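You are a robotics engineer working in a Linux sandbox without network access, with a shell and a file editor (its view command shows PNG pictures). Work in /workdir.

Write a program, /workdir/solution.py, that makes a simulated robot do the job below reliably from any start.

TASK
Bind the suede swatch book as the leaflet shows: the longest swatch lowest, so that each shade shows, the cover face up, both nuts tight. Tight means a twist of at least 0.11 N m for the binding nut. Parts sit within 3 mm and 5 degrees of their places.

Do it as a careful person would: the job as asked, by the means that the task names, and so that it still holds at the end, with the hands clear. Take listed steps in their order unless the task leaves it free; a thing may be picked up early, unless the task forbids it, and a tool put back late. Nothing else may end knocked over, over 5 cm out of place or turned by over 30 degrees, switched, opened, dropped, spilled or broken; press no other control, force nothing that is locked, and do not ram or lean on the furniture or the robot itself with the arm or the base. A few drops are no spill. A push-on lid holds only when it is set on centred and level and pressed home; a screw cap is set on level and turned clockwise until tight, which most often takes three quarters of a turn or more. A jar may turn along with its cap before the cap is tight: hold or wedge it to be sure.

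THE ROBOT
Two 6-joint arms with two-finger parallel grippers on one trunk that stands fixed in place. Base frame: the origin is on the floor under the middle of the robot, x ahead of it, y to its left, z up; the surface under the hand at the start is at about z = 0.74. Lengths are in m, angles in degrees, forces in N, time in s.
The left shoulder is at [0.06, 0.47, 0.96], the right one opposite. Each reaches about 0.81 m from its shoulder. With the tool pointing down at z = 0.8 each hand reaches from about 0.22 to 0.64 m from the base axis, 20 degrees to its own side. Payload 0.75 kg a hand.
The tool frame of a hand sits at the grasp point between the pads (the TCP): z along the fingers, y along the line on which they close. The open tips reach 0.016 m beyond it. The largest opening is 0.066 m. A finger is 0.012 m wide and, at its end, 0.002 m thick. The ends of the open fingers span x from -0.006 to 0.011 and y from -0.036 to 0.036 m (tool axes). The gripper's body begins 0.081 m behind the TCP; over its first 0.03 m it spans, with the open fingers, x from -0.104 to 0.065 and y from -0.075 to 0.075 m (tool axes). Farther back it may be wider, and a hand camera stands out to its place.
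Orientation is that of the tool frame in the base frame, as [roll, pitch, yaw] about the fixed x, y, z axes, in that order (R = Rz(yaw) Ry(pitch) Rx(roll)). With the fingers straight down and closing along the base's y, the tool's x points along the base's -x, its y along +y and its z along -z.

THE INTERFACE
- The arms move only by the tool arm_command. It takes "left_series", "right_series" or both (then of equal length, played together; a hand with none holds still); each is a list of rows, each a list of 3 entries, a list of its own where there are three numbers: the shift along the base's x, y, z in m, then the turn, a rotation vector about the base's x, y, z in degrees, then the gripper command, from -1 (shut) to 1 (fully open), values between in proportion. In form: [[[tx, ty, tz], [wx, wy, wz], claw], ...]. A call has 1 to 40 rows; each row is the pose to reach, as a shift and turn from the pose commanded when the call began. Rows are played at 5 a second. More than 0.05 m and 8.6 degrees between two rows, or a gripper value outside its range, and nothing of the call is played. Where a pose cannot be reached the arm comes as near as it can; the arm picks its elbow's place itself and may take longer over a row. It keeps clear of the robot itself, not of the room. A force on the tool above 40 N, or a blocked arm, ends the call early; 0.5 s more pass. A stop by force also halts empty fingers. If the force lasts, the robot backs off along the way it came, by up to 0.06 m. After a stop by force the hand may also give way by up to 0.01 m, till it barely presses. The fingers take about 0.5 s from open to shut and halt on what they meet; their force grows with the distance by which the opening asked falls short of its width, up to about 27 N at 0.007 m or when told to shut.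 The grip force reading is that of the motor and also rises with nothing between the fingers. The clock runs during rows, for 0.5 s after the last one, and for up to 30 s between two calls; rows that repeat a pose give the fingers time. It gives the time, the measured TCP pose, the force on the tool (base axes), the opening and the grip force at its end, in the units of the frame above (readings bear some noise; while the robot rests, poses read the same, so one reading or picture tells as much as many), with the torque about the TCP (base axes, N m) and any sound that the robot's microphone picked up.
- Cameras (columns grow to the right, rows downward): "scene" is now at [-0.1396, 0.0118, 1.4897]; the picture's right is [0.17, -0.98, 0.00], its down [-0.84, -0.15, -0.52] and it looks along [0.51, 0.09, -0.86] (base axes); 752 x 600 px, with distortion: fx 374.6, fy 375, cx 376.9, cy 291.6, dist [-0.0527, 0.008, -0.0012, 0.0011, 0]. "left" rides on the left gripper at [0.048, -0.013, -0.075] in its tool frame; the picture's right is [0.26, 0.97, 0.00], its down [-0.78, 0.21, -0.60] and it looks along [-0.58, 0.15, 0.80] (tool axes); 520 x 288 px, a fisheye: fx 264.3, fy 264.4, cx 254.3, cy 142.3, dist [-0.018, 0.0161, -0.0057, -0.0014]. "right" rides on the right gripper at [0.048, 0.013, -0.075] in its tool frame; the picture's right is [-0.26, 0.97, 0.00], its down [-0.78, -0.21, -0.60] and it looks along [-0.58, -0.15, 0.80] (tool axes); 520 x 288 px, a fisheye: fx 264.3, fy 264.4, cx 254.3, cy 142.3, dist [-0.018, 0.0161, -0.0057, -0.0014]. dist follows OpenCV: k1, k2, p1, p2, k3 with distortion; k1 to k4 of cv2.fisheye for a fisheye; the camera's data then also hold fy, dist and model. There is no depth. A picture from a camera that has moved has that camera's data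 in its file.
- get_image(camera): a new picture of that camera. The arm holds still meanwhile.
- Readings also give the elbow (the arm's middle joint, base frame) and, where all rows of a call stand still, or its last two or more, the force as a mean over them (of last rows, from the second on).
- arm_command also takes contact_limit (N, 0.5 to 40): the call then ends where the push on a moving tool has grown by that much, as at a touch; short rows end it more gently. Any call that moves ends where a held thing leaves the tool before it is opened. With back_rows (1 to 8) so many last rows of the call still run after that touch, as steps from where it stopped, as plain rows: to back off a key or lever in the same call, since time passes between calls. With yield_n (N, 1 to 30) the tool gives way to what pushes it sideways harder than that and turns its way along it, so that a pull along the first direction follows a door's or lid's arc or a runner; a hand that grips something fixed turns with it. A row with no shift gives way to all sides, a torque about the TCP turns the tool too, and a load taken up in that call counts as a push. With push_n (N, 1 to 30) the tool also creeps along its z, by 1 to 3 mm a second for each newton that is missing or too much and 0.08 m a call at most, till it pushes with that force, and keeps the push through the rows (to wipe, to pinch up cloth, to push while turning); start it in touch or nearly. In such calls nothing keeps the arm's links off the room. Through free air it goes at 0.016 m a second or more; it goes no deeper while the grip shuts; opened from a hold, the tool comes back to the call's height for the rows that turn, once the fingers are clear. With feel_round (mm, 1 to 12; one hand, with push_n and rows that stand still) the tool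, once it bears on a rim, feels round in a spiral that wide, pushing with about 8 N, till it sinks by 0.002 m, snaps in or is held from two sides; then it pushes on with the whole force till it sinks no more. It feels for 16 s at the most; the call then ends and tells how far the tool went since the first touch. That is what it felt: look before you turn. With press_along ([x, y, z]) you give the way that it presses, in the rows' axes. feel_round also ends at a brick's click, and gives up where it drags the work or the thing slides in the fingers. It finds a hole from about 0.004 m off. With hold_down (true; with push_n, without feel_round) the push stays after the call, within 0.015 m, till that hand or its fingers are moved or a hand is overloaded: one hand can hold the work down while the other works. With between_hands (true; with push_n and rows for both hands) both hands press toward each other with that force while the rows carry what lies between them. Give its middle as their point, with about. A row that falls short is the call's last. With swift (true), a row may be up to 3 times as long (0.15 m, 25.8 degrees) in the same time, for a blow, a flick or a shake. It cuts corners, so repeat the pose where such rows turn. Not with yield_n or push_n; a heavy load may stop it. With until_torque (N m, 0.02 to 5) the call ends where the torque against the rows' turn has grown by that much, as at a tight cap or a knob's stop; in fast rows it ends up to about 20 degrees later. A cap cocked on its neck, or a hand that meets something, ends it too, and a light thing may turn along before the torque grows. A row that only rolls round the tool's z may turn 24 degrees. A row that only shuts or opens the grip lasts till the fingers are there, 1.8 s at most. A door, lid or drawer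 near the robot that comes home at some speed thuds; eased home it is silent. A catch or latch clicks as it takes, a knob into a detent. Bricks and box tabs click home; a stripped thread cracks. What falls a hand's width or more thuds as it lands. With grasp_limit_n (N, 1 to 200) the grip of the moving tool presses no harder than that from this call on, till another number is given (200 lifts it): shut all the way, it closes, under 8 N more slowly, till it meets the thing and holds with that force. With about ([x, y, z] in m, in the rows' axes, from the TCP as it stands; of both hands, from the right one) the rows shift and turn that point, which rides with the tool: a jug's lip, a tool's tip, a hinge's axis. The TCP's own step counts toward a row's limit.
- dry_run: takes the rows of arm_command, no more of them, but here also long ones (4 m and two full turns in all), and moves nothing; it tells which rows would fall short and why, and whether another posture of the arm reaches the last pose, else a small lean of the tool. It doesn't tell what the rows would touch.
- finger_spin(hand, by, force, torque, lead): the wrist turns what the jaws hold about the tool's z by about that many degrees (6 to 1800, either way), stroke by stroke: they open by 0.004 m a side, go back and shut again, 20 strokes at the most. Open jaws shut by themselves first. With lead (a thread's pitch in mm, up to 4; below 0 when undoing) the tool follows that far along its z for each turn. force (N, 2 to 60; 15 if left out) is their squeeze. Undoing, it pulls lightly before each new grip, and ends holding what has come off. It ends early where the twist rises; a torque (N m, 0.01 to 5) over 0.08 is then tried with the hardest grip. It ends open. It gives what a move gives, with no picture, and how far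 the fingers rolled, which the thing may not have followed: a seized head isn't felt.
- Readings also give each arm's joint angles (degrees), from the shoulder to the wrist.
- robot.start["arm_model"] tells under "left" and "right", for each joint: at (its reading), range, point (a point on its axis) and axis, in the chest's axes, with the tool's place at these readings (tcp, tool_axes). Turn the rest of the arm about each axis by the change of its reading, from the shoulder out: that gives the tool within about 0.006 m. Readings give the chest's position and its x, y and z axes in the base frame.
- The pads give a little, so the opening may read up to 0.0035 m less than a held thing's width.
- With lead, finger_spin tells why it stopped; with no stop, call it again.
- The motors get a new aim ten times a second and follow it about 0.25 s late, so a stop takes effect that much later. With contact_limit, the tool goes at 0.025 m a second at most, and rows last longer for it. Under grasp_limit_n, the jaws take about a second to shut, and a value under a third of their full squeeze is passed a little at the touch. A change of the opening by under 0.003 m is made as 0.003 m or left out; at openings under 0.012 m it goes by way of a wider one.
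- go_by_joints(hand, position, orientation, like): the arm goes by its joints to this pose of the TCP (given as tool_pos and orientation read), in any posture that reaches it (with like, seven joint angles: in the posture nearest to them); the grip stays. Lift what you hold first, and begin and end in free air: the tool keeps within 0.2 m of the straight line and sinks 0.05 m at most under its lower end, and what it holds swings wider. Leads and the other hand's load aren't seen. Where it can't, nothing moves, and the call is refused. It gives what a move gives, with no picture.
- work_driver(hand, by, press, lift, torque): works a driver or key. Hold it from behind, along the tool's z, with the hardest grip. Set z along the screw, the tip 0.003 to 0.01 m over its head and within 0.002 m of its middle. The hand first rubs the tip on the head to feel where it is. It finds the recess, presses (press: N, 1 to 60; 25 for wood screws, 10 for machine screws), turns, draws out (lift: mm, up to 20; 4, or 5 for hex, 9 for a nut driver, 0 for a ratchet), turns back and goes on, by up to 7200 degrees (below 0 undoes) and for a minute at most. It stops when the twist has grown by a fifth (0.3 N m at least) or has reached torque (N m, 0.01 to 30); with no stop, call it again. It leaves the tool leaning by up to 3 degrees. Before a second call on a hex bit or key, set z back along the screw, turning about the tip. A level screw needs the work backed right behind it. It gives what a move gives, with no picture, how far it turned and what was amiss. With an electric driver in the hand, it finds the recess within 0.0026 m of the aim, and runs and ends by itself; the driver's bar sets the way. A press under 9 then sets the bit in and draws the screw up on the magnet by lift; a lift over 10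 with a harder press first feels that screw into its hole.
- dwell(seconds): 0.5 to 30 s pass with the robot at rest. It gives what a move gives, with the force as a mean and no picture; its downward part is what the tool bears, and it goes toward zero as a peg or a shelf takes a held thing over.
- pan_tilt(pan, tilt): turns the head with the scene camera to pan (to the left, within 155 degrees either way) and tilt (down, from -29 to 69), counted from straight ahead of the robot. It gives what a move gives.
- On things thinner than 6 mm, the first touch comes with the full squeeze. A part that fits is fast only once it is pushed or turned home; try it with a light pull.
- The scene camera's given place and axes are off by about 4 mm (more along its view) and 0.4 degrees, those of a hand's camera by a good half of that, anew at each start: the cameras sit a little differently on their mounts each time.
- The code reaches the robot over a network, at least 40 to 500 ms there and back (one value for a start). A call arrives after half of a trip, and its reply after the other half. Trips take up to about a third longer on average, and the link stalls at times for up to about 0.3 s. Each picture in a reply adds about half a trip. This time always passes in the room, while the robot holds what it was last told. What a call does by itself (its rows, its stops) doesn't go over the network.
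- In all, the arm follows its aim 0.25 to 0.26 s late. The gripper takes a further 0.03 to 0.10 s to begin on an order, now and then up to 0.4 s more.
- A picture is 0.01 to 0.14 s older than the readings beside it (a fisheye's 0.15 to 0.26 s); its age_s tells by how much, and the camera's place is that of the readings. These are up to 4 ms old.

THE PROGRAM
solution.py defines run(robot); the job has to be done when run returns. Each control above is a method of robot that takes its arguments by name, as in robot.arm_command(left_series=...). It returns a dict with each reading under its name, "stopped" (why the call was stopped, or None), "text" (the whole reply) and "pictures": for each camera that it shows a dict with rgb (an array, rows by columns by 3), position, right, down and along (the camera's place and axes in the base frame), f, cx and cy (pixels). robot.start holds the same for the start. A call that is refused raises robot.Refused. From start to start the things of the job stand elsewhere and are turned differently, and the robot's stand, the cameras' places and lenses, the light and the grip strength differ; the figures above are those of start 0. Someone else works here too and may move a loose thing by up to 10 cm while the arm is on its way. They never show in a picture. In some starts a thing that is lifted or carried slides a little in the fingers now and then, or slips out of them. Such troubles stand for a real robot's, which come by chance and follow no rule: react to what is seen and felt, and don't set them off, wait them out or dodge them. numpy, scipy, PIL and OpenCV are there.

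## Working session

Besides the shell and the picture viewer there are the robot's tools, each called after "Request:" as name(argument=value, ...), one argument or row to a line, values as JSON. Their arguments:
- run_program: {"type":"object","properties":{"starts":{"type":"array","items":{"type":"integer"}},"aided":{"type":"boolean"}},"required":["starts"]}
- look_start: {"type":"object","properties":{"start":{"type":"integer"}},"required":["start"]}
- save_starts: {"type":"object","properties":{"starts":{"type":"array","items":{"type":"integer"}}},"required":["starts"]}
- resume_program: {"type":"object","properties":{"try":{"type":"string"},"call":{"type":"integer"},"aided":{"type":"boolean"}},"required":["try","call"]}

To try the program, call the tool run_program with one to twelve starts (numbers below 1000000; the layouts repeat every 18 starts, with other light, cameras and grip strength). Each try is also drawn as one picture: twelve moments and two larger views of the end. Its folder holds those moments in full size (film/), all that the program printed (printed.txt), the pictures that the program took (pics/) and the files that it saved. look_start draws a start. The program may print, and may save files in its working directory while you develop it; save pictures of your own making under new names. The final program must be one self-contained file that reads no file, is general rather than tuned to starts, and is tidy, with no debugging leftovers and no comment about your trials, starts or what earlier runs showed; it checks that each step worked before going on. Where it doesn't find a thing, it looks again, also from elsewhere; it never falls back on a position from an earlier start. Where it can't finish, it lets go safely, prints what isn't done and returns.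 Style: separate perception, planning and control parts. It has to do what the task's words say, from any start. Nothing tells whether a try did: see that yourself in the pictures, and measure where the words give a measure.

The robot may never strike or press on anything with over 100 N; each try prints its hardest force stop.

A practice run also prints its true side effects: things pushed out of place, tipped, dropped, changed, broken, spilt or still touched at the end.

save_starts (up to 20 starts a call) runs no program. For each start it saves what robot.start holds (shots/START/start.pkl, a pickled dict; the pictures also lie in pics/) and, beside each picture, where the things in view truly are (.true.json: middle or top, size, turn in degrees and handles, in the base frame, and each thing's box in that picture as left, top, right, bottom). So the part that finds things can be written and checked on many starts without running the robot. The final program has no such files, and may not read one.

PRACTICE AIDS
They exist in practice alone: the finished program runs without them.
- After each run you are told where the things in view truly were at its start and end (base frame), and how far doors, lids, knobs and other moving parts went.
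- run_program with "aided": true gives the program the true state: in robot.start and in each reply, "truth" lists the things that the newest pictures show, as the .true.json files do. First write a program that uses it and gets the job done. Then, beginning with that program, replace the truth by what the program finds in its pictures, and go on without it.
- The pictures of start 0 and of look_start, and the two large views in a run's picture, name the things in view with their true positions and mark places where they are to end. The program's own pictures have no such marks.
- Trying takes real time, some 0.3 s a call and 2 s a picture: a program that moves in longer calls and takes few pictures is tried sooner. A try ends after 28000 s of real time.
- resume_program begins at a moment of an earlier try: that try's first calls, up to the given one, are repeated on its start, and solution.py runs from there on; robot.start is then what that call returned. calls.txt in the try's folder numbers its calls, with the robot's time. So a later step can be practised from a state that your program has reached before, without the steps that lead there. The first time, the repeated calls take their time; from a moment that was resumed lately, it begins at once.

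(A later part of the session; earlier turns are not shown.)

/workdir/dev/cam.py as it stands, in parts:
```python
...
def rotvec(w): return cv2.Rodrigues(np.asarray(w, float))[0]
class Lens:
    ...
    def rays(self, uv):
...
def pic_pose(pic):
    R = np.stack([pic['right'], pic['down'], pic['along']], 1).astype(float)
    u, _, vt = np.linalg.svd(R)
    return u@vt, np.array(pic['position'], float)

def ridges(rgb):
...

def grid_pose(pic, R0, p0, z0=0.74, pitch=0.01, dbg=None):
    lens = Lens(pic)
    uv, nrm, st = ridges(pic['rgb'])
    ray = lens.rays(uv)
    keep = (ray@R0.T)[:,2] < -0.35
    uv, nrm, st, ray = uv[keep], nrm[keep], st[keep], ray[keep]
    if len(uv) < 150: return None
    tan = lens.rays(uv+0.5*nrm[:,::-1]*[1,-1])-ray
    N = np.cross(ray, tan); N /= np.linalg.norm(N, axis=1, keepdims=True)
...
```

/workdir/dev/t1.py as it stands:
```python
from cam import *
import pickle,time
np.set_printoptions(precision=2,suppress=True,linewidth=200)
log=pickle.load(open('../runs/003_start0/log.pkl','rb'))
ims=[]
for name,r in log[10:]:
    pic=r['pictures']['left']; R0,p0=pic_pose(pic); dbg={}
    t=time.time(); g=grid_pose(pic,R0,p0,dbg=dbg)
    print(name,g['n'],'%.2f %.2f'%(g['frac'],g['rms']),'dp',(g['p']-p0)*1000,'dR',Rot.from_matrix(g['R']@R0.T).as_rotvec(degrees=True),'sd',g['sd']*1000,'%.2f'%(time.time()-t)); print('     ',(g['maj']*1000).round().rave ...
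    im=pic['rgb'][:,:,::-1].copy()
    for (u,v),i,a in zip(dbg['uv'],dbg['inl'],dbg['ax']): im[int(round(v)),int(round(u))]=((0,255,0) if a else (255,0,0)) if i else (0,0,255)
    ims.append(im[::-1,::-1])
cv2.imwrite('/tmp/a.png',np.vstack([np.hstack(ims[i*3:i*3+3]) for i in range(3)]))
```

```bash
cd /workdir/dev; cut -c1-700 ../runs/004_start1/printed.txt | head -3; cat > t2.py <<'EOF'
from cam import *
import pickle,time,sys
np.set_printoptions(precision=2,suppress=True,linewidth=200,sign=' ',floatmode='fixed')
def rpy(o): return Rot.from_euler('xyz', o, degrees=True).as_matrix()
for s in sys.argv[1:]:
  log=pickle.load(open(f'../runs/004_start{s}/log.pkl','rb'))
  out=[]; prev=None
  for e in log:
    if e[0]=='cmd': cmd=e
    if e[0]!='pic': continue
    _,side,name,pic,last=e
    R0,p0=pic_pose(pic)
    g=grid_pose(pic,R0,p0)
    g=grid_pose(pic,g['R'],p0)
    q=np.array(last[side+'_joint angles'])[[0,1,3,4,5,6]]
    Rt=rpy(last[side+'_orientation']); pt=np.array(last[side+'_tool_pos'])
    off=Rt.T@(p0-pt); Rc=Rt.T@R0
    Rtrue=g['R']@Rc.T; ptrue=g['p']-Rtrue@np.array([0.048,-0.013 if side=='left' else 0.013,-0.075])
    out.append((side,name,q,pt,Rt,R0,p0,g,cmd[2][-1]))
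    if s==sys.argv[1]:
      if name=='pose': print(side[0],q.round(),'%.2f'%g['frac'],'dp',(ptrue-pt)*1000,'dR',Rot.from_matrix(g['R']@R0.T).as_rotvec(degrees=True),g['maj'].argmax(1))
      elif name=='step': print(side[0],np.array(cmd[2][-1][0])*1000,cmd[2][-1][1][2],'read',(pt-prev[0])*1000,Rot.from_matrix(Rt@prev[2].T).as_rotvec(degrees=True),'true',((ptrue-prev[1])*1000+5)%10-5,Rot.from_matrix(Rtrue@prev[3].T).as_rotvec(degrees=True))
    prev=(pt,ptrue,Rt,Rtrue)
  pickle.dump((log[0][1]['arm_model'],out),open(f'k{s}.pkl','wb'))
EOF
python3 t2.py 3 1 7 | head -72
```

```text
{'stopped': None, 'text': 'right hand would fall short: row 1, 2, 3 (row 1: the arm is stretched; short by 0.176 m and 0.0 degrees; another posture of the arm reaches the last pose)', 'right hand would fall short': 'row 1, 2, 3 (row 1: the arm is stretched; short by 0.176 m and 0.0 degrees; another posture of the arm reaches the last pose)', 'truth': [{'name': 'back board', 'centre': [0.446, 0.062, 0.763], 'size': [0.18, 0.045, 0.046], 'yaw': 76.0, 'tilt': 0, 'foot_top_z': [0.74, 0.786]}, {'name': 'brown swatch', 'centre': [0.466, -0.187, 0.758], 'size': [0.176, 0.045, 0.004], 'yaw': -89.0, 'tilt': 0, 'foot_top_z': [0.756, 0.759]}, {'name': 'red swatch', 'centre': [0.379, 0.259, 0.758], 'siz
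l [51.00 32.00 71.00 -0.00 78.00 51.00] 0.28 dp [ 6.07  6.80 -6.12] dR [ 5.15  2.37 -3.98] [ 2  4]
l [48.00 32.00 83.00 -7.00 67.00 50.00] 0.93 dp [-6.74  1.40 -0.40] dR [ 0.02  0.64 -2.23] [ 1  2]
l [49.00 28.00 90.00 -7.00 59.00 52.00] 0.33 dp [-4.17  0.18 -5.11] dR [ 6.02  2.05 -2.24] [ 1  3]
l [49.00 42.00 64.00 -6.00 75.00 50.00] 0.95 dp [-6.70 11.04 -0.88] dR [ 0.07  0.45 -2.34] [ 1  3]
l [53.00 42.00 65.00 -1.00 68.00 98.00] 0.90 dp [ 3.66  2.18 -0.18] dR [ 0.36  0.14 -2.43] [ 2  2]
l [ 50.00  66.00  17.00  -1.00 108.00 140.00] 0.33 dp [ 1.53 -4.54 11.50] dR [-2.98  4.64 -2.87] [ 1  1]
l [  43.00   44.00   63.00    9.00   76.00  131.00] 0.38 dp [-3.05 -2.93  5.59] dR [-2.64  2.20 -2.72] [ 1  1]
l [ 52.00  49.00  47.00  -1.00  87.00 175.00] 0.93 dp [-8.27  2.56 -0.65] dR [ 0.14  0.76 -2.48] [ 1  2]
l [ 51.00  56.00  36.00  -4.00  84.00 142.00] 0.43 dp [-1.17 -1.45  4.97] dR [-2.42  2.99 -2.55] [ 1  1]
l [ 41.00  35.00  75.00   8.00  73.00  83.00] 0.95 dp [ 3.19 12.04 -0.39] dR [-0.41  0.07 -2.28] [ 2  3]
l [ 45.00  35.00  71.00  10.00  74.00  43.00] 0.24 dp [-0.24  8.81 -7.78] dR [ 4.14 -0.06 -3.92] [ 2  4]
l [47.00 36.00 76.00 -6.00 68.00  4.00] 0.96 dp [ 2.75 -9.41 -0.62] dR [-0.12  0.59 -2.29] [ 2  1]
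l [ 52.00  26.00  88.00  -4.00  72.00 -37.00] 0.25 dp [ 5.03  1.03 -5.87] dR [-1.71 -1.69 -4.88] [ 3  2]
l [ 55.00  51.00  43.00   2.00  92.00 -35.00] 0.37 dp [-9.60  3.23 -3.67] dR [-2.76 -0.05 -4.36] [ 1  2]
l [ 54.00  49.00  49.00   4.00  91.00 -76.00] 0.45 dp [ 2.61 -2.84 -2.18] dR [-2.92  1.80 -1.20] [ 2  1]
l [ 53.00  30.00  77.00   1.00  72.00 -38.00] 0.27 dp [-12.54   2.78  -6.10] dR [-2.74 -1.41 -4.82] [ 1  2]
l [ 53.00  30.00  78.00   0.00  80.00   8.00] 0.94 dp [12.82 -0.11 -0.67] dR [-0.55  0.67 -2.50] [ 3  2]
l [ 48.00  46.00  52.00   6.00  83.00  47.00] 0.24 dp [-0.11  3.34 -6.47] dR [ 6.87  0.60 -4.27] [ 2  4]
l [51.00 26.00 97.00 -1.00 54.00 51.00] 0.30 dp [-6.11 12.04 -6.08] dR [ 5.51  0.77 -2.64] [ 1  4]
l [ 2.00  0.00  0.00] 0.0 read [ 0.70 -1.00  0.00] [-0.00  0.10  0.00] true [-0.26  0.20 -0.28] [-0.48 -0.23 -0.05]
l [ 2.00  0.00  0.00] 0.0 read [ 0.30 -0.40  0.20] [ 0.00  0.00  0.00] true [ 0.41 -1.31  0.37] [ 0.38  0.11 -0.02]
l [ 2.00  0.00  0.00] 0.0 read [ 0.60 -1.00  0.30] [ 0.00 -0.10 -0.00] true [ 2.05 -1.17  0.03] [ 0.12  0.34  0.15]
l [-2.00 -0.00 -0.00] 0.0 read [ 0.40 -0.40 -0.10] [-0.20 -0.00 -0.00] true [-0.03 -1.18 -0.40] [ 0.12  0.06  0.01]
l [-2.00 -0.00 -0.00] 0.0 read [-0.10  0.00 -0.40] [ 0.00  0.00  0.00] true [ 0.23  0.20  0.11] [-0.14 -0.23  0.12]
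l [-2.00 -0.00 -0.00] 0.0 read [-2.40  0.70 -2.40] [ 0.30  0.10  0.00] true [-4.18  1.62 -2.10] [ 0.07 -0.42 -0.30]
l [-2.00 -0.00 -0.00] 0.0 read [-0.90  0.70 -1.70] [ 0.10  0.10  0.00] true [-0.95  0.69 -1.71] [ 0.20 -0.03 -0.09]
l [-2.00 -0.00 -0.00] 0.0 read [-1.80  0.50 -2.10] [ 0.20  0.20  0.00] true [-0.03  0.76 -2.18] [ 0.15  1.14  0.25]
l [ 0.00  2.00  0.00] 0.0 read [-1.30  1.70 -1.90] [ 0.20  0.10  0.00] true [-2.96  1.84 -1.42] [ 0.18 -0.84 -0.16]
l [ 0.00  2.00  0.00] 0.0 read [-1.60  1.50 -0.60] [ 0.00  0.00  0.00] true [-0.88  1.98 -0.19] [-0.16  0.19  0.07]
l [ 0.00  2.00  0.00] 0.0 read [-0.80  1.20  0.80] [ 0.00  0.00  0.00] true [-0.92  1.50  1.15] [-0.20 -0.13  0.04]
l [-0.00 -2.00 -0.00] 0.0 read [-0.10  0.10  0.20] [-0.00  0.10 -0.00] true [-0.46  0.12 -0.15] [-0.03  0.03  0.03]
l [-0.00 -2.00 -0.00] 0.0 read [ 0.80 -0.90  2.30] [-0.10 -0.10 -0.00] true [ 0.96 -1.39  2.08] [-0.00  0.11 -0.22]
l [-0.00 -2.00 -0.00] 0.0 read [ 0.00 -0.20  0.20] [-0.10 -0.00 -0.00] true [ 0.87  0.59  0.22] [-0.51  0.51  0.12]
l [-0.00 -2.00 -0.00] 0.0 read [ 0.80 -2.40  3.60] [-0.20 -0.20 -0.00] true [ 0.21 -4.26  3.06] [ 0.52 -0.56  0.04]
l [-0.00 -2.00 -0.00] 0.0 read [ 0.00 -3.20  2.90] [-0.20 -0.20 -0.00] true [ 0.04 -2.54  2.73] [-0.52 -0.23 -0.03]
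l [ 0.00  0.00  2.00] 0.0 read [ 0.20 -0.60  0.80] [ 0.00  0.00  0.00] true [-0.24 -2.13  0.01] [ 0.70 -0.24 -0.10]
l [ 0.00  0.00  2.00] 0.0 read [-0.30  0.20  0.10] [ 0.10  0.10  0.00] true [ 0.90  1.22  0.37] [-0.32  0.73  0.03]
l [ 0.00  0.00  2.00] 0.0 read [ 0.50 -0.60  2.30] [ 0.00  0.00  0.00] true [-1.11 -1.75  1.94] [ 0.42 -0.81  0.01]
l [-0.00 -0.00 -2.00] 0.0 read [ 0.50 -0.50  0.20] [-0.20 -0.10 -0.00] true [ 0.15 -0.46 -0.56] [-0.27  0.05 -0.11]
l [-0.00 -0.00 -2.00] 0.0 read [ 0.50 -1.00 -0.30] [-0.20 -0.20 -0.00] true [ 1.82 -0.33  0.38] [-0.43  0.18  0.13]
l [-0.00 -0.00 -2.00] 0.0 read [ 0.60 -1.10 -0.20] [-0.30 -0.20 -0.01] true [-0.04 -3.59 -2.22] [ 0.94 -0.65  0.11]
l [-0.00 -0.00 -2.00] 0.0 read [-0.20  0.30 -2.50] [ 0.20  0.10  0.00] true [-0.78  2.93 -0.85] [-1.03 -0.08 -0.17]
l [-0.00 -0.00 -2.00] 0.0 read [ 0.30 -0.50 -1.10] [-0.20 -0.10 -0.00] true [ 0.72 -1.12 -1.27] [ 0.02  0.08  0.13]
l [ 0.00  0.00  0.00] 1.0 read [ 0.20  0.40 -0.70] [ 0.20  0.00  1.00] true [ 0.11  1.49 -0.44] [-0.08 -0.10  0.87]
l [ 0.00  0.00  0.00] 1.0 read [ 0.20 -0.50 -0.40] [-0.20 -0.11  1.10] true [ 0.92 -0.92 -0.49] [ 0.03 -0.32  1.34]
l [ 0.00  0.00  0.00] 1.0 read [-0.10  0.50 -0.50] [ 0.20  0.01  0.80] true [-0.74  2.00 -0.51] [-0.46 -0.41  0.85]
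l [ 0.00  0.00  0.00] -1.0 read [-1.20 -0.10  0.00] [ 0.20  0.01 -0.60] true [ 0.77 -2.08 -0.08] [ 1.12  1.08 -0.48]
l [ 0.00  0.00  0.00] -1.0 read [ 0.00 -0.20 -0.90] [-0.10 -0.00 -0.90] true [-1.58  0.65 -0.72] [-0.48 -0.47 -1.13]
l [ 0.00  0.00  0.00] -1.0 read [-1.60  0.20 -0.30] [-0.01  0.40 -1.30] true [-1.78 -1.53 -0.33] [ 0.62  0.64 -1.42]
l [ 0.00  0.00  0.00] -1.0 read [ 0.00  0.00 -0.10] [-0.00 -0.00 -0.70] true [-0.36  1.51  0.34] [-0.70 -0.02 -0.70]
r [ 56.00  61.00  18.00  -0.00 102.00  57.00] 0.37 dp [ -1.41 -11.12  10.56] dR [-2.89 -2.30 -3.10] [ 2  0]
r [54.00 58.00 36.00 -7.00 91.00 54.00] 0.94 dp [  2.00 -15.39   6.86] dR [-0.71 -3.09 -3.89] [ 2  0]
r [ 53.00  48.00  49.00   1.00  87.00  53.00] 0.43 dp [ -0.42 -18.04   3.17] dR [-4.57 -3.96 -3.84] [ 2  4]
r [  52.00   64.00   15.00    4.00  102.00   52.00] 0.33 dp [ 10.44 -18.83  14.87] dR [-4.62  1.08 -4.17] [ 2  4]
r [ 56.00  50.00  53.00   2.00  69.00  12.00] 0.94 dp [ 0.45  2.56  6.44] dR [-0.47 -1.63 -3.66] [ 2  2]
r [ 53.00  40.00  67.00   7.00  72.00 -40.00] 0.94 dp [-7.77  1.34  5.38] dR [-1.30 -1.38 -3.50] [ 1  2]
r [ 58.00  42.00  61.00   1.00  73.00 -32.00] 0.92 dp [ 1.53  2.38  6.78] dR [-0.50 -1.48 -3.63] [ 2  2]
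r [ 58.00  65.00  17.00   1.00  98.00 -51.00] 0.94 dp [10.75 -8.20  5.84] dR [-1.09 -1.54 -4.69] [ 3  1]
r [ 56.00  46.00  60.00  -5.00  76.00 -34.00] 0.95 dp [11.45 -6.47  7.13] dR [-0.47 -2.19 -3.47] [ 3  1]
r [  56.00   62.00   16.00    4.00  100.00   13.00] 0.95 dp [10.85 -7.60  5.70] dR [-0.89 -1.96 -4.82] [ 3  1]
r [ 56.00  62.00  17.00   4.00  99.00  16.00] 0.94 dp [11.24 -7.36  5.98] dR [-0.92 -1.99 -4.76] [ 3  1]
r [ 61.00  58.00  35.00  -4.00  94.00 106.00] 0.90 dp [ 2.27 -5.21  6.97] dR [-0.93 -3.25 -3.99] [ 2  1]
r [ 53.00  57.00  33.00  -5.00  88.00 143.00] 0.91 dp [ 2.40 -7.24  7.15] dR [-0.94 -2.10 -3.84] [ 2  1]
r [ 51.00  59.00  30.00  -2.00  81.00 142.00] 0.93 dp [ 1.65 -7.60  6.75] dR [-0.69 -1.57 -4.24] [ 2  1]
r [ 51.00  68.00  13.00  -1.00 101.00 167.00] 0.93 dp [-7.90 -7.83  6.50] dR [-1.44 -2.12 -4.62] [ 1  1]
r [ 51.00  68.00  13.00  -1.00 101.00 166.00] 0.92 dp [-7.65 -8.16  6.36] dR [-1.39 -2.09 -4.63] [ 1  1]
r [  53.00   66.00   12.00    5.00  107.00  122.00] 0.88 dp [ 3.30  2.30  5.40] dR [-1.60 -2.29 -4.75] [ 2  2]
r [  53.00   66.00   13.00    4.00  107.00  114.00] 0.88 dp [-7.29 -7.38  5.54] dR [-1.64 -2.37 -4.72] [ 1  1]
r [ 51.00  38.00  71.00   4.00  64.00  49.00] 0.95 dp [ 1.67 -7.30  6.34] dR [-0.99 -1.41 -3.48] [ 2  1]
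r [ 2.00  0.00  0.00] 0.0 read [ 0.10  0.70 -0.20] [ 0.10 -0.10  0.00] true [-0.28 -1.09  1.25] [ 1.13  0.10 -0.22]
r [ 2.00  0.00  0.00] 0.0 read [ 0.20  0.20  0.20] [ 0.00  0.00  0.00] true [ 0.28 -0.82  0.09] [ 0.29  0.24 -0.02]
r [ 2.00  0.00  0.00] 0.0 read [ 0.00  0.00  0.00] [ 0.00  0.00  0.00] true [ 0.02  1.16  0.03] [-0.37 -0.24  0.01]Exception ignored on flushing sys.stdout:
BrokenPipeError: [Errno 32] Broken pipe
```

```bash
cd /workdir/dev; python3 - <<'EOF'
s=open('cam.py').read()
s=s[:s.index('def grid_pose')]
s+='''
def grid_pose(pic, R0, p0, z0=0.74, pitch=0.01, sd_rot=0.06, sd_z=0.008, dbg=None):
    lens = Lens(pic)
    uv, nrm, st = ridges(pic['rgb'])
    ray = lens.rays(uv)
    d = ray@R0.T
    keep = (d[:,2] < -0.4) & (d[:,2]**2*lens.f[0]*pitch/(p0[2]-z0) > 5.5)
    uv, nrm, st, ray = uv[keep], nrm[keep], st[keep], ray[keep]
    if len(uv) < 150: return None
    idx = np.arange(len(uv))
    flat = lambda r: (r@R0.T)[:,:2]/-(r@R0.T)[:,2:]*(p0[2]-z0)
    xy = flat(ray); tan = flat(lens.rays(uv+0.5*nrm[:,::-1]*[1,-1]))-xy
    ax = np.argmin(np.abs(tan), 1)
    base = (np.abs(tan).min(1) < 0.5*np.abs(tan).max(1))*np.minimum(st,0.025)/0.025
    E = np.eye(3)[ax]
    wave = base*np.exp(2j*np.pi*xy[idx,ax]/pitch)
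    spots = xy[::max(1,len(xy)//150)]
    near = np.linalg.norm(spots[:,None]-xy[None], axis=2) < 1.5*pitch
    Z = np.stack([near@(wave*(ax==a)) for a in (0,1)], 1)
    merit = np.abs(Z).min(1)
    prior = np.diag(1/np.array([sd_rot]*3+[0.05,0.05,sd_z])**2)
    best = None
    for attempt in range(4):
        i = np.argmax(merit)
        if merit[i] < 8: break
        merit[np.linalg.norm(spots-spots[i], axis=1) < 2.5*pitch] = 0
        R, p = R0.copy(), p0.copy()
        ph = -np.angle(Z[i])/(2*np.pi)*pitch
        p[:2] = ph+np.round((p0[:2]-ph)/pitch)*pitch
        use = near[i]
        for it in range(14):
            d = ray@R.T; down = np.maximum(-d[:,2:], 0.1); q = d[idx,ax]/down[:,0]; h = p[2]-z0
            x = p[ax]+h*q; e = x-np.round(x/pitch)*pitch
            lever = E+np.eye(3)[2]*q[:,None]; G = h*lever/down
            scale = lens.f[0]/np.linalg.norm(G, axis=1)
            J = np.concatenate([np.cross(d, G), lever], 1)
            if it < 2: spread = np.full(len(uv), pitch/7)
            else:
                spread = 3*np.sqrt(((J@cov)*J).sum(1)); use = use | (spread < pitch/7)
            res = e*scale; s = 0.5+spread*scale
            w = use*base/(1+(res/s)**2)**2
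            Jw = J*(w*scale**2/0.4**2)[:,None]
            cov = np.linalg.inv(Jw.T@J+prior)
            off = np.concatenate([cv2.Rodrigues(R@R0.T)[0].ravel(), p-p0])
            dx = -cov@(Jw.T@e+prior@off)
            R = rotvec(dx[:3])@R; p = p+dx[3:]
        inl = (w > 0) & (np.abs(res) < 0.6)
        frac = inl.sum()/max(1, (base > 0).sum())
        if best is None or frac > best['frac']:
            line = np.round(x/pitch).astype(int)
            maj = [[np.median(st[m]) if (m := inl&(ax==a)&(line%5==k)).sum() > 8 else 0 for k in range(5)] for a in (0,1)]
            best = dict(R=R, p=p, n=(int((inl&(ax==0)).sum()), int((inl&(ax==1)).sum())), frac=frac, rms=np.sqrt(np.mean(res[inl]**2)), maj=np.array(maj), sd=np.sqrt(np.diag(cov)))
            if dbg is not None: dbg.update(uv=uv, inl=inl, ax=ax, res=res, line=line, st=st, e=e)
        if frac > 0.7: break
    return best
'''
open('cam.py','w').write(s)
EOF
python3 t1.py | grep -v '^   '; sed -i '/g=grid_pose(pic,g/d' t2.py;  python3 t2.py 3 1 7 > /tmp/o.txt; head -50 /tmp/o.txt | cut -c1-160 | grep -v '^l \[ *-\?[0-9.]* *-\?[0-9.]* *-\?[0-9.]*\] -\?0.0 read';  python3 -c "
import pickle,numpy as np
for s in (1,3,7):
    print(np.sort([o[7]['frac'] for o in pickle.load(open(f'k{s}.pkl','rb'))[1]]).round(2)[:12])"
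```

```text
board (2447, 2321) 0.93 0.23 dp [ -2.54 -14.38  -3.46] dR [ 4.79 -0.58 -4.94] sd [0.25 0.26 0.11 0.05 0.06 0.03] 0.09
board (2875, 2608) 0.91 0.24 dp [-3.6  -4.59 -3.18] dR [ 4.57 -0.36 -5.49] sd [0.14 0.15 0.09 0.02 0.02 0.01] 0.06
board (2864, 2712) 0.90 0.26 dp [-4.09 -4.75 -2.73] dR [ 4.56 -0.39 -5.59] sd [0.12 0.15 0.08 0.02 0.02 0.01] 0.06
plate (2429, 2439) 0.88 0.23 dp [-4.77 -6.85 -3.06] dR [ 4.97 -0.24 -4.33] sd [0.12 0.17 0.08 0.02 0.02 0.01] 0.06
plate (2381, 2315) 0.89 0.23 dp [-5.52 -6.76 -2.57] dR [ 5.02 -0.36 -4.31] sd [0.12 0.16 0.08 0.02 0.02 0.01] 0.05
nut (1662, 1629) 0.90 0.25 dp [ 7.11 -4.25 -1.66] dR [ 3.99  0.88 -6.55] sd [0.15 0.19 0.1  0.02 0.03 0.02] 0.04
rack (650, 789) 0.68 0.23 dp [ 28.11 -16.68   0.07] dR [ 4.19  2.35 -6.14] sd [0.35 0.55 0.16 0.09 0.08 0.05] 0.05
rack (475, 646) 0.61 0.25 dp [ 16.91 -16.2   -0.59] dR [ 3.68  2.08 -6.51] sd [0.51 0.55 0.2  0.07 0.09 0.05] 0.04
rack (619, 615) 0.52 0.24 dp [ -0.05 -32.84  -6.4 ] dR [ 5.2   1.98 -5.96] sd [0.55 0.35 0.26 0.08 0.09 0.06] 0.05
rack (360, 463) 0.47 0.27 dp [-8.97 -4.59 -7.77] dR [ 5.69  2.74 -6.25] sd [0.43 0.5  0.36 0.09 0.06 0.07] 0.05
l [51.00 32.00 71.00 -0.00 78.00 51.00] 0.84 dp [ 3.31  1.26 -0.80] dR [-0.17  0.26 -2.38] [ 2  2]
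l [48.00 32.00 83.00 -7.00 67.00 50.00] 0.89 dp [ 3.20  1.32 -0.38] dR [ 0.04  0.62 -2.20] [ 2  2]
l [49.00 28.00 90.00 -7.00 59.00 52.00] 0.91 dp [ 3.44  1.09 -0.47] dR [ 0.32  0.42 -2.19] [ 2  2]
l [49.00 42.00 64.00 -6.00 75.00 50.00] 0.93 dp [ 3.34  1.06 -0.88] dR [ 0.06  0.47 -2.34] [ 2  2]
l [53.00 42.00 65.00 -1.00 68.00 98.00] 0.85 dp [ 3.64  2.18 -0.21] dR [ 0.36  0.13 -2.43] [ 2  2]
l [ 50.00  66.00  17.00  -1.00 108.00 140.00] 0.87 dp [ 2.73  2.52 -0.01] dR [-0.18  0.83 -2.64] [ 2  2]
l [  43.00   44.00   63.00    9.00   76.00  131.00] 0.87 dp [ 2.70  2.86  0.00] dR [-0.10  0.07 -2.45] [ 2  2]
l [ 52.00  49.00  47.00  -1.00  87.00 175.00] 0.90 dp [ 1.73  2.59 -0.64] dR [ 0.12  0.76 -2.48] [ 2  2]
l [ 51.00  56.00  36.00  -4.00  84.00 142.00] 0.87 dp [ 2.80  2.78 -1.02] dR [ 0.52  0.43 -2.43] [ 2  2]
l [ 41.00  35.00  75.00   8.00  73.00  83.00] 0.92 dp [ 3.22  2.05 -0.40] dR [-0.42  0.08 -2.28] [ 2  2]
l [ 45.00  35.00  71.00  10.00  74.00  43.00] 0.86 dp [-6.76  0.87 -0.52] dR [-0.44 -0.01 -2.27] [ 1  2]
l [47.00 36.00 76.00 -6.00 68.00  4.00] 0.93 dp [ 2.74  0.60 -0.63] dR [-0.13  0.58 -2.29] [ 2  2]
l [ 52.00  26.00  88.00  -4.00  72.00 -37.00] 0.89 dp [ 2.05  0.46 -0.81] dR [-0.26  0.77 -1.97] [ 2  2]
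l [ 55.00  51.00  43.00   2.00  92.00 -35.00] 0.86 dp [ 2.15 -0.01 -0.75] dR [-0.45  0.83 -2.46] [ 2  2]
l [ 54.00  49.00  49.00   4.00  91.00 -76.00] 0.81 dp [ 1.29  0.58 -0.31] dR [-0.56  1.05 -2.34] [ 2  2]
l [ 53.00  30.00  77.00   1.00  72.00 -38.00] 0.85 dp [ 2.12  0.01 -0.71] dR [-0.29  0.53 -2.32] [ 2  2]
l [ 53.00  30.00  78.00   0.00  80.00   8.00] 0.88 dp [ 2.77 -0.04 -0.72] dR [-0.57  0.64 -2.50] [ 2  2]
l [ 48.00  46.00  52.00   6.00  83.00  47.00] 0.85 dp [ 3.64  1.18 -0.84] dR [-0.36  0.10 -2.39] [ 2  2]
l [51.00 26.00 97.00 -1.00 54.00 51.00] 0.88 dp [ 3.43  1.42 -0.86] dR [ 0.08  0.12 -2.21] [ 2  2]
l [ 0.00  0.00  0.00] 1.0 read [ 0.20  0.40 -0.70] [ 0.20  0.00  1.00] true [ 0.05  0.64 -0.66] [ 0.19  0.01  0.97]
l [ 0.00  0.00  0.00] 1.0 read [ 0.20 -0.50 -0.40] [-0.20 -0.11  1.10] true [ 0.21 -0.43 -0.45] [-0.16 -0.13  1.09]
l [ 0.00  0.00  0.00] 1.0 read [-0.10  0.50 -0.50] [ 0.20  0.01  0.80] true [-0.10  0.59 -0.27] [ 0.17 -0.01  0.81]
l [ 0.00  0.00  0.00] -1.0 read [-1.20 -0.10  0.00] [ 0.20  0.01 -0.60] true [-1.28 -0.14 -0.18] [ 0.25  0.04 -0.57]
l [ 0.00  0.00  0.00] -1.0 read [ 0.00 -0.20 -0.90] [-0.10 -0.00 -0.90] true [ 0.01 -0.17 -0.83] [-0.16 -0.02 -0.89]
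l [ 0.00  0.00  0.00] -1.0 read [-1.60  0.20 -0.30] [-0.01  0.40 -1.30] true [-1.56 -0.19 -0.31] [-0.01  0.40 -1.32]
l [ 0.00  0.00  0.00] -1.0 read [ 0.00  0.00 -0.10] [-0.00 -0.00 -0.70] true [-0.03 -0.04 -0.17] [ 0.03  0.00 -0.71]
[0.65 0.66 0.66 0.69 0.69 0.7  0.7  0.7  0.7  0.7  0.7  0.7 ]
[0.81 0.82 0.83 0.84 0.84 0.84 0.85 0.85 0.85 0.85 0.85 0.86]
[0.77 0.77 0.78 0.78 0.78 0.78 0.78 0.78 0.78 0.78 0.78 0.79]
```

```bash
cd /workdir/dev; cat > kin.py <<'EOF'
from cam import *
def rpy(o): return Rot.from_euler('xyz', o, degrees=True).as_matrix()
J6=[0,1,3,4,5,6]
class Kin:
    def __init__(s, m, chest):
        s.q0=np.radians(np.array(m['at'])[J6]); s.pt=np.array(m['point'])[J6]+chest
        s.ax=np.array(m['axis'])[J6]; s.ax/=np.linalg.norm(s.ax,axis=1,keepdims=True)
        s.tcp=np.array(m['tcp'])+chest; u,_,vt=np.linalg.svd(np.array(m['tool_axes']).T); s.R=u@vt
    def fk(s,q):
        R=np.eye(3); t=np.zeros(3); A=[];P=[]
        for i in range(6):
            A.append(R@s.ax[i]); P.append(R@s.pt[i]+t)
            r=rotvec(s.ax[i]*(q[i]-s.q0[i])); t=t+R@(s.pt[i]-r@s.pt[i]); R=R@r
        p=R@s.tcp+t; A=np.array(A); P=np.array(P)
        return R@s.R,p,np.vstack([np.cross(A,p-P).T,A.T]),A,P
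    def ik(s,R,p,q):
        q=q.copy()
        for _ in range(8):
            r,t,J,_,_=s.fk(q)
            q+=np.linalg.solve(J,np.concatenate([p-t,cv2.Rodrigues(R@r.T)[0].ravel()]))
        return q
EOF
cat > t3.py <<'EOF'
from kin import *
import pickle
np.set_printoptions(precision=2,suppress=True,linewidth=200,sign=' ',floatmode='fixed')
for s in (3,1,7):
  am,out=pickle.load(open(f'k{s}.pkl','rb'))
  for side in ('left','right'):
    K=Kin(am[side],np.array([0,0,0.96]))
    O=[o for o in out if o[0]==side]
    E=np.array([(K.fk(np.radians(o[2]))[1]-o[3])*1000 for o in O])
    print(s,side,'fk err',E.mean(0),E.std(0))
    A=[];b=[]
    m0=O[0][7]['maj'].argmax(1); qp=None
    for o in O[:20]:
        _,name,q,pt,Rt,R0,p0,g,cmd=o
        dm=(g['maj'].argmax(1)-m0+2)%5-2
        p=g['p'].copy(); p[:2]-=dm*0.01
        R,t,J,Ax,P=K.fk(np.radians(q))
        Jc=np.vstack([np.cross(Ax,p0-P).T,Ax.T])
        y=np.concatenate([p-p0,cv2.Rodrigues(g['R']@R0.T)[0].ravel()])
        coms=[(P[1]+P[2])/2,(P[2]+P[4])/2,P[5],]; ms=[0.8,0.9,0.9]; first=[1,2,5]
        coms[2]=t-R[:,2]*0.12-R[:,0]*0.02
        tau=np.array([sum(m*9.81*np.cross(Ax[j],c-P[j])[2]*-1 for c,m,f in zip(coms,ms,first) if f>=j) for j in range(6)])
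        mount=np.block([[R0,np.zeros((3,3))],[np.zeros((3,3)),R0]])
        world=np.zeros((6,4)); world[:3,:3]=np.eye(3); world[:3,3]=np.cross([0,0,1],p0-[0.4,0.1,0]); world[5,3]=1
        sg=np.sign(q-qp) if qp is not None else 0*q; qp=q
        A.append(np.hstack([Jc,mount,world,(Jc*tau)[:,1:5],Jc*sg])); b.append(y)
    A=np.array(A);b=np.array(b); W=np.array([1/3e-4]*3+[1/2e-3]*3)
    for nm,pr in (('off',[.03]*6+[.002]*3+[.005]*3+[.02]*3+[.03]+[1e-9]*4+[1e-9]*6),('+grav',[.03]*6+[.002]*3+[.005]*3+[.02]*3+[.03]+[.005]*2+[.03]*2+[1e-9]*6),('+back',[.03]*6+[.002]*3+[.005]*3+[.02]*3+[.03]+[.005]*2+[.03]*2+[3e-3]*6)):
        Aw=(A*W[None,:,None]).reshape(-1,A.shape[2]); bw=(b*W).ravel()
        x=np.linalg.solve(Aw.T@Aw+np.diag(1/np.array(pr)**2),Aw.T@bw)
        r=b-A@x
        print('  ',nm,'res',r[:,:3].std(0)*1000,np.degrees(r[:,3:].std(0)))
    print('     dq',np.degrees(x[:6]),'mount',x[6:9]*1000,np.degrees(x[9:12]),'world',x[12:15]*1000,np.degrees(x[15:16]),'\n     grav',np.degrees(x[16:20]),'back',np.degrees(x[20:]))
EOF
python3 t3.py
cat > t4.py <<'EOF'
from kin import *
import pickle,sys
np.set_printoptions(precision=2,suppress=True,linewidth=200,sign=' ',floatmode='fixed')
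log=pickle.load(open(sys.argv[1],'rb')); st=log[0][1]; side=sys.argv[2]
K=Kin(st['arm_model'][side],np.array([0,0,0.96]))
p=np.array(st[side+'_tool_pos']); R=np.diag([-1.,1,-1]); n=0
for e in log:
    if e[0]=='cmd' and e[1]==side:
        d,w,_=e[2][-1]; p=p+d; R=rotvec(np.radians(w))@R; r=e[4]
        q=K.ik(rpy(r[side+'_orientation']),np.array(r[side+'_tool_pos']),np.radians(np.array(r[side+'_joint angles'])[J6]))
        qc=K.ik(R,p,q); n+=1
        if n==21: q0=q
        if n>21 and n<47: print('%.1f'%r['time'],np.degrees(qc-q0),np.degrees(q-q0),np.degrees(qc-q),np.array(r[side+'_wrist_force']))
EOF
python3 t4.py ../runs/004_start3/log.pkl left
```

```text
3 left fk err [-0.03 -0.03 -0.07] [ 0.26  0.27  0.33]
   off res [ 0.20  0.17  0.54] [ 0.06  0.06  0.09]
   +grav res [ 0.20  0.17  0.50] [ 0.06  0.06  0.09]
   +back res [ 0.20  0.15  0.43] [ 0.06  0.06  0.08]
     dq [-0.18  0.13 -0.34  0.45  0.20 -2.62] mount [-0.62  0.08  0.76] [-0.26 -0.17 -0.02] world [ 2.63  0.53  0.00] [ 0.03] 
     grav [-0.02  0.14  0.24  0.21] back [-0.00 -0.03 -0.06 -0.00 -0.03 -0.05]
3 right fk err [-0.06  0.07 -0.03] [ 0.31  0.25  0.39]
   off res [ 0.37  0.56  0.82] [ 0.14  0.14  0.11]
   +grav res [ 0.37  0.55  0.79] [ 0.14  0.14  0.11]
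   +back res [ 0.36  0.55  0.71] [ 0.15  0.14  0.10]
     dq [ 0.97  0.86 -2.09 -2.27 -0.59  4.81] mount [ 1.03  3.31 -4.57] [-0.21  0.06  0.21] world [-17.31  -0.76   5.29] [-0.27] 
     grav [-0.02  0.42  0.28 -0.02] back [-0.02 -0.03 -0.07  0.00 -0.01 -0.03]
1 left fk err [ 0.03  0.02 -0.05] [ 0.29  0.23  0.33]
   off res [ 0.31  0.32  0.42] [ 0.08  0.07  0.08]
   +grav res [ 0.30  0.34  0.37] [ 0.08  0.07  0.08]
   +back res [ 0.30  0.33  0.36] [ 0.08  0.07  0.07]
     dq [-0.10  0.43 -0.87  0.02 -2.99  0.81] mount [ 0.65  1.20 -1.76] [-0.25 -0.05 -0.09] world [-10.44  12.30   0.70] [ 0.06] 
     grav [-0.00  0.13  0.05  0.12] back [-0.00  0.00 -0.01 -0.00 -0.03 -0.03]
1 right fk err [ 0.04  0.03 -0.07] [ 0.32  0.21  0.33]
   off res [ 0.25  0.20  0.24] [ 0.06  0.08  0.04]
   +grav res [ 0.25  0.21  0.22] [ 0.06  0.08  0.04]
   +back res [ 0.24  0.21  0.18] [ 0.06  0.07  0.04]
     dq [-0.15  0.62 -0.64 -0.03  0.29 -0.13] mount [ 1.12  0.12  2.22] [-0.14 -0.03 -0.05] world [ 1.84  0.25 -0.67] [-0.02] 
     grav [-0.03  0.08 -0.17  0.13] back [ 0.00  0.02  0.04  0.01  0.04  0.00]
7 left fk err [-0.00  0.02  0.02] [ 0.24  0.24  0.32]
   off res [ 0.23  0.34  0.27] [ 0.10  0.08  0.12]
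   +grav res [ 0.20  0.33  0.27] [ 0.09  0.07  0.11]
   +back res [ 0.18  0.31  0.25] [ 0.09  0.06  0.09]
     dq [-1.30  0.56 -1.01  3.93 -2.15 -7.95] mount [-2.12 -0.39 -1.34] [-0.25 -0.21  0.16] world [  1.76  25.27   0.96] [ 0.11] 
     grav [-0.03  0.07  0.44  0.52] back [-0.00 -0.00 -0.04 -0.03 -0.04 -0.07]
7 right fk err [-0.06 -0.02  0.09] [ 0.29  0.27  0.35]
   off res [ 0.33  0.21  0.67] [ 0.09  0.09  0.17]
   +grav res [ 0.31  0.20  0.64] [ 0.09  0.08  0.17]
   +back res [ 0.28  0.22  0.54] [ 0.07  0.08  0.13]
     dq [-0.75 -0.70  1.09  1.40  2.16  5.47] mount [-0.44 -2.14  2.54] [-0.16  0.12  0.28] world [14.05 11.41 -6.22] [-0.21] 
     grav [ 0.04 -0.52 -0.03  1.83] back [-0.03 -0.05 -0.11 -0.00 -0.08 -0.12]
50.1 [ 1.26 -0.92  0.48  0.00 -2.92  7.62] [-0.02  0.30 -0.56  0.09  0.32 -0.05] [ 1.28 -1.22  1.04 -0.08 -3.24  7.67] [-6.10  8.20 -0.20]
51.4 [ 1.08 -0.67  0.02  0.02 -2.71  7.43] [-0.02  0.40 -0.77  0.09  0.43 -0.05] [ 1.10 -1.06  0.79 -0.07 -3.15  7.49] [-6.80  8.00  0.40]
52.7 [ 0.90 -0.41 -0.44  0.03 -2.51  7.25] [ 0.02  0.58 -1.16  0.00  0.59  0.02] [ 0.88 -0.99  0.73  0.03 -3.09  7.23] [-6.70  6.60  0.10]
54.0 [ 1.08 -0.67  0.02  0.02 -2.71  7.43] [-0.03  0.59 -1.16  0.13  0.41 -0.08] [ 1.11 -1.25  1.18 -0.11 -3.13  7.51] [ 1.90 -1.70  1.30]
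55.3 [ 1.26 -0.92  0.48  0.00 -2.92  7.62] [-0.03  0.60 -1.11  0.13  0.35 -0.07] [ 1.28 -1.52  1.59 -0.13 -3.27  7.69] [ 2.80 -3.80  0.60]
56.6 [ 1.44 -1.16  0.93 -0.01 -3.12  7.80] [ 0.17  0.56 -0.56  0.02  0.14  0.17] [ 1.26 -1.73  1.49 -0.03 -3.26  7.63] [ 4.30 -6.00 -0.20]
57.9 [ 1.61 -1.41  1.38 -0.03 -3.32  7.99] [ 0.20  0.56 -0.20  0.04 -0.07  0.19] [ 1.41 -1.96  1.58 -0.07 -3.25  7.80] [ 5.10 -6.00  0.30]
59.2 [ 1.79 -1.65  1.82 -0.04 -3.52  8.17] [ 0.31  0.60  0.14  0.08 -0.18  0.29] [ 1.49 -2.25  1.68 -0.12 -3.34  7.89] [ 5.50 -7.20 -1.40]
60.5 [ 1.66 -1.98  2.43 -0.03 -3.80  8.04] [ 0.32  0.46  0.79  0.04 -0.47  0.32] [ 1.34 -2.44  1.64 -0.07 -3.33  7.72] [ 7.90 -8.50 -1.50]
61.8 [ 1.53 -2.31  3.03 -0.02 -4.07  7.91] [ 0.37  0.06  1.65  0.04 -0.93  0.36] [ 1.17 -2.37  1.38 -0.06 -3.14  7.55] [ 5.80 -9.20 -1.80]
63.0 [ 1.40 -2.64  3.62 -0.01 -4.34  7.78] [ 0.36 -0.30  2.15  0.04 -1.07  0.36] [ 1.05 -2.34  1.48 -0.05 -3.27  7.42] [ 6.00 -8.80 -2.30]
64.4 [ 1.53 -2.31  3.03 -0.02 -4.07  7.91] [ 0.33 -0.30  2.11  0.12 -0.97  0.30] [ 1.21 -2.01  0.92 -0.15 -3.10  7.61] [ 1.10 -1.00 -2.30]
65.7 [ 1.66 -1.98  2.43 -0.03 -3.80  8.04] [ 0.32 -0.33  1.69  0.10 -0.66  0.30] [ 1.34 -1.66  0.73 -0.14 -3.13  7.74] [-3.30  4.40 -2.60]
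67.0 [ 1.79 -1.65  1.82 -0.04 -3.52  8.17] [ 0.32 -0.37  1.72  0.17 -0.74  0.27] [ 1.48 -1.28  0.09 -0.21 -2.78  7.90] [-2.40  4.00 -2.80]
68.3 [ 1.92 -1.31  1.20 -0.05 -3.24  8.30] [ 0.42 -0.34  0.94  0.12 -0.26  0.38] [ 1.50 -0.97  0.26 -0.17 -2.98  7.92] [-4.00  6.60 -1.10]
69.6 [ 2.05 -0.97  0.58 -0.06 -2.96  8.43] [ 0.65 -0.21  0.13  0.08  0.15  0.62] [ 1.40 -0.76  0.45 -0.14 -3.11  7.81] [-5.50  8.10  0.70]
70.9 [ 2.05 -1.11  0.43 -0.06 -2.67  8.43] [ 0.67 -0.14 -0.16  0.08  0.37  0.64] [ 1.38 -0.96  0.59 -0.14 -3.04  7.79] [-5.10  8.50  0.30]
72.2 [ 2.05 -1.24  0.27 -0.06 -2.38  8.43] [ 0.67 -0.12 -0.23  0.10  0.55  0.64] [ 1.38 -1.12  0.50 -0.16 -2.93  7.79] [-4.00  6.50 -0.20]
73.5 [ 2.05 -1.38  0.12 -0.06 -2.09  8.42] [ 0.67 -0.11 -0.70  0.10  1.02  0.63] [ 1.38 -1.26  0.82 -0.16 -3.11  7.79] [-3.00  4.10 -0.50]
74.8 [ 2.05 -1.24  0.27 -0.06 -2.38  8.43] [ 0.64 -0.14 -0.69  0.14  0.81  0.59] [ 1.41 -1.10  0.96 -0.20 -3.19  7.83] [-1.10  1.60  0.60]
76.1 [ 2.05 -1.11  0.43 -0.06 -2.67  8.43] [ 0.68 -0.09 -0.71  0.09  0.51  0.64] [ 1.37 -1.02  1.14 -0.15 -3.18  7.78] [-0.90  0.80  2.60]
77.4 [ 2.05 -0.97  0.58 -0.06 -2.96  8.43] [ 0.69 -0.08 -0.69  0.11  0.11  0.65] [ 1.36 -0.89  1.27 -0.17 -3.07  7.78] [ 0.90 -0.50  2.50]
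78.7 [ 2.05 -0.83  0.72 -0.06 -3.25  8.43] [ 0.71  0.18 -0.67  0.07  0.05  0.68] [ 1.34 -1.01  1.39 -0.13 -3.30  7.76] [-0.20  0.90  3.00]
80.0 [ 2.05 -0.69  0.87 -0.06 -3.53  8.44] [ 0.70  0.22 -0.52  0.11 -0.36  0.65] [ 1.35 -0.91  1.38 -0.17 -3.17  7.78] [-0.40  0.50  3.00]
81.3 [ 2.08 -0.68  0.86 -0.14 -3.52  9.49] [ 0.71  0.35 -0.62 -0.04 -0.22  1.71] [ 1.37 -1.03  1.48 -0.10 -3.30  7.78] [-0.40  1.20  2.40]
```

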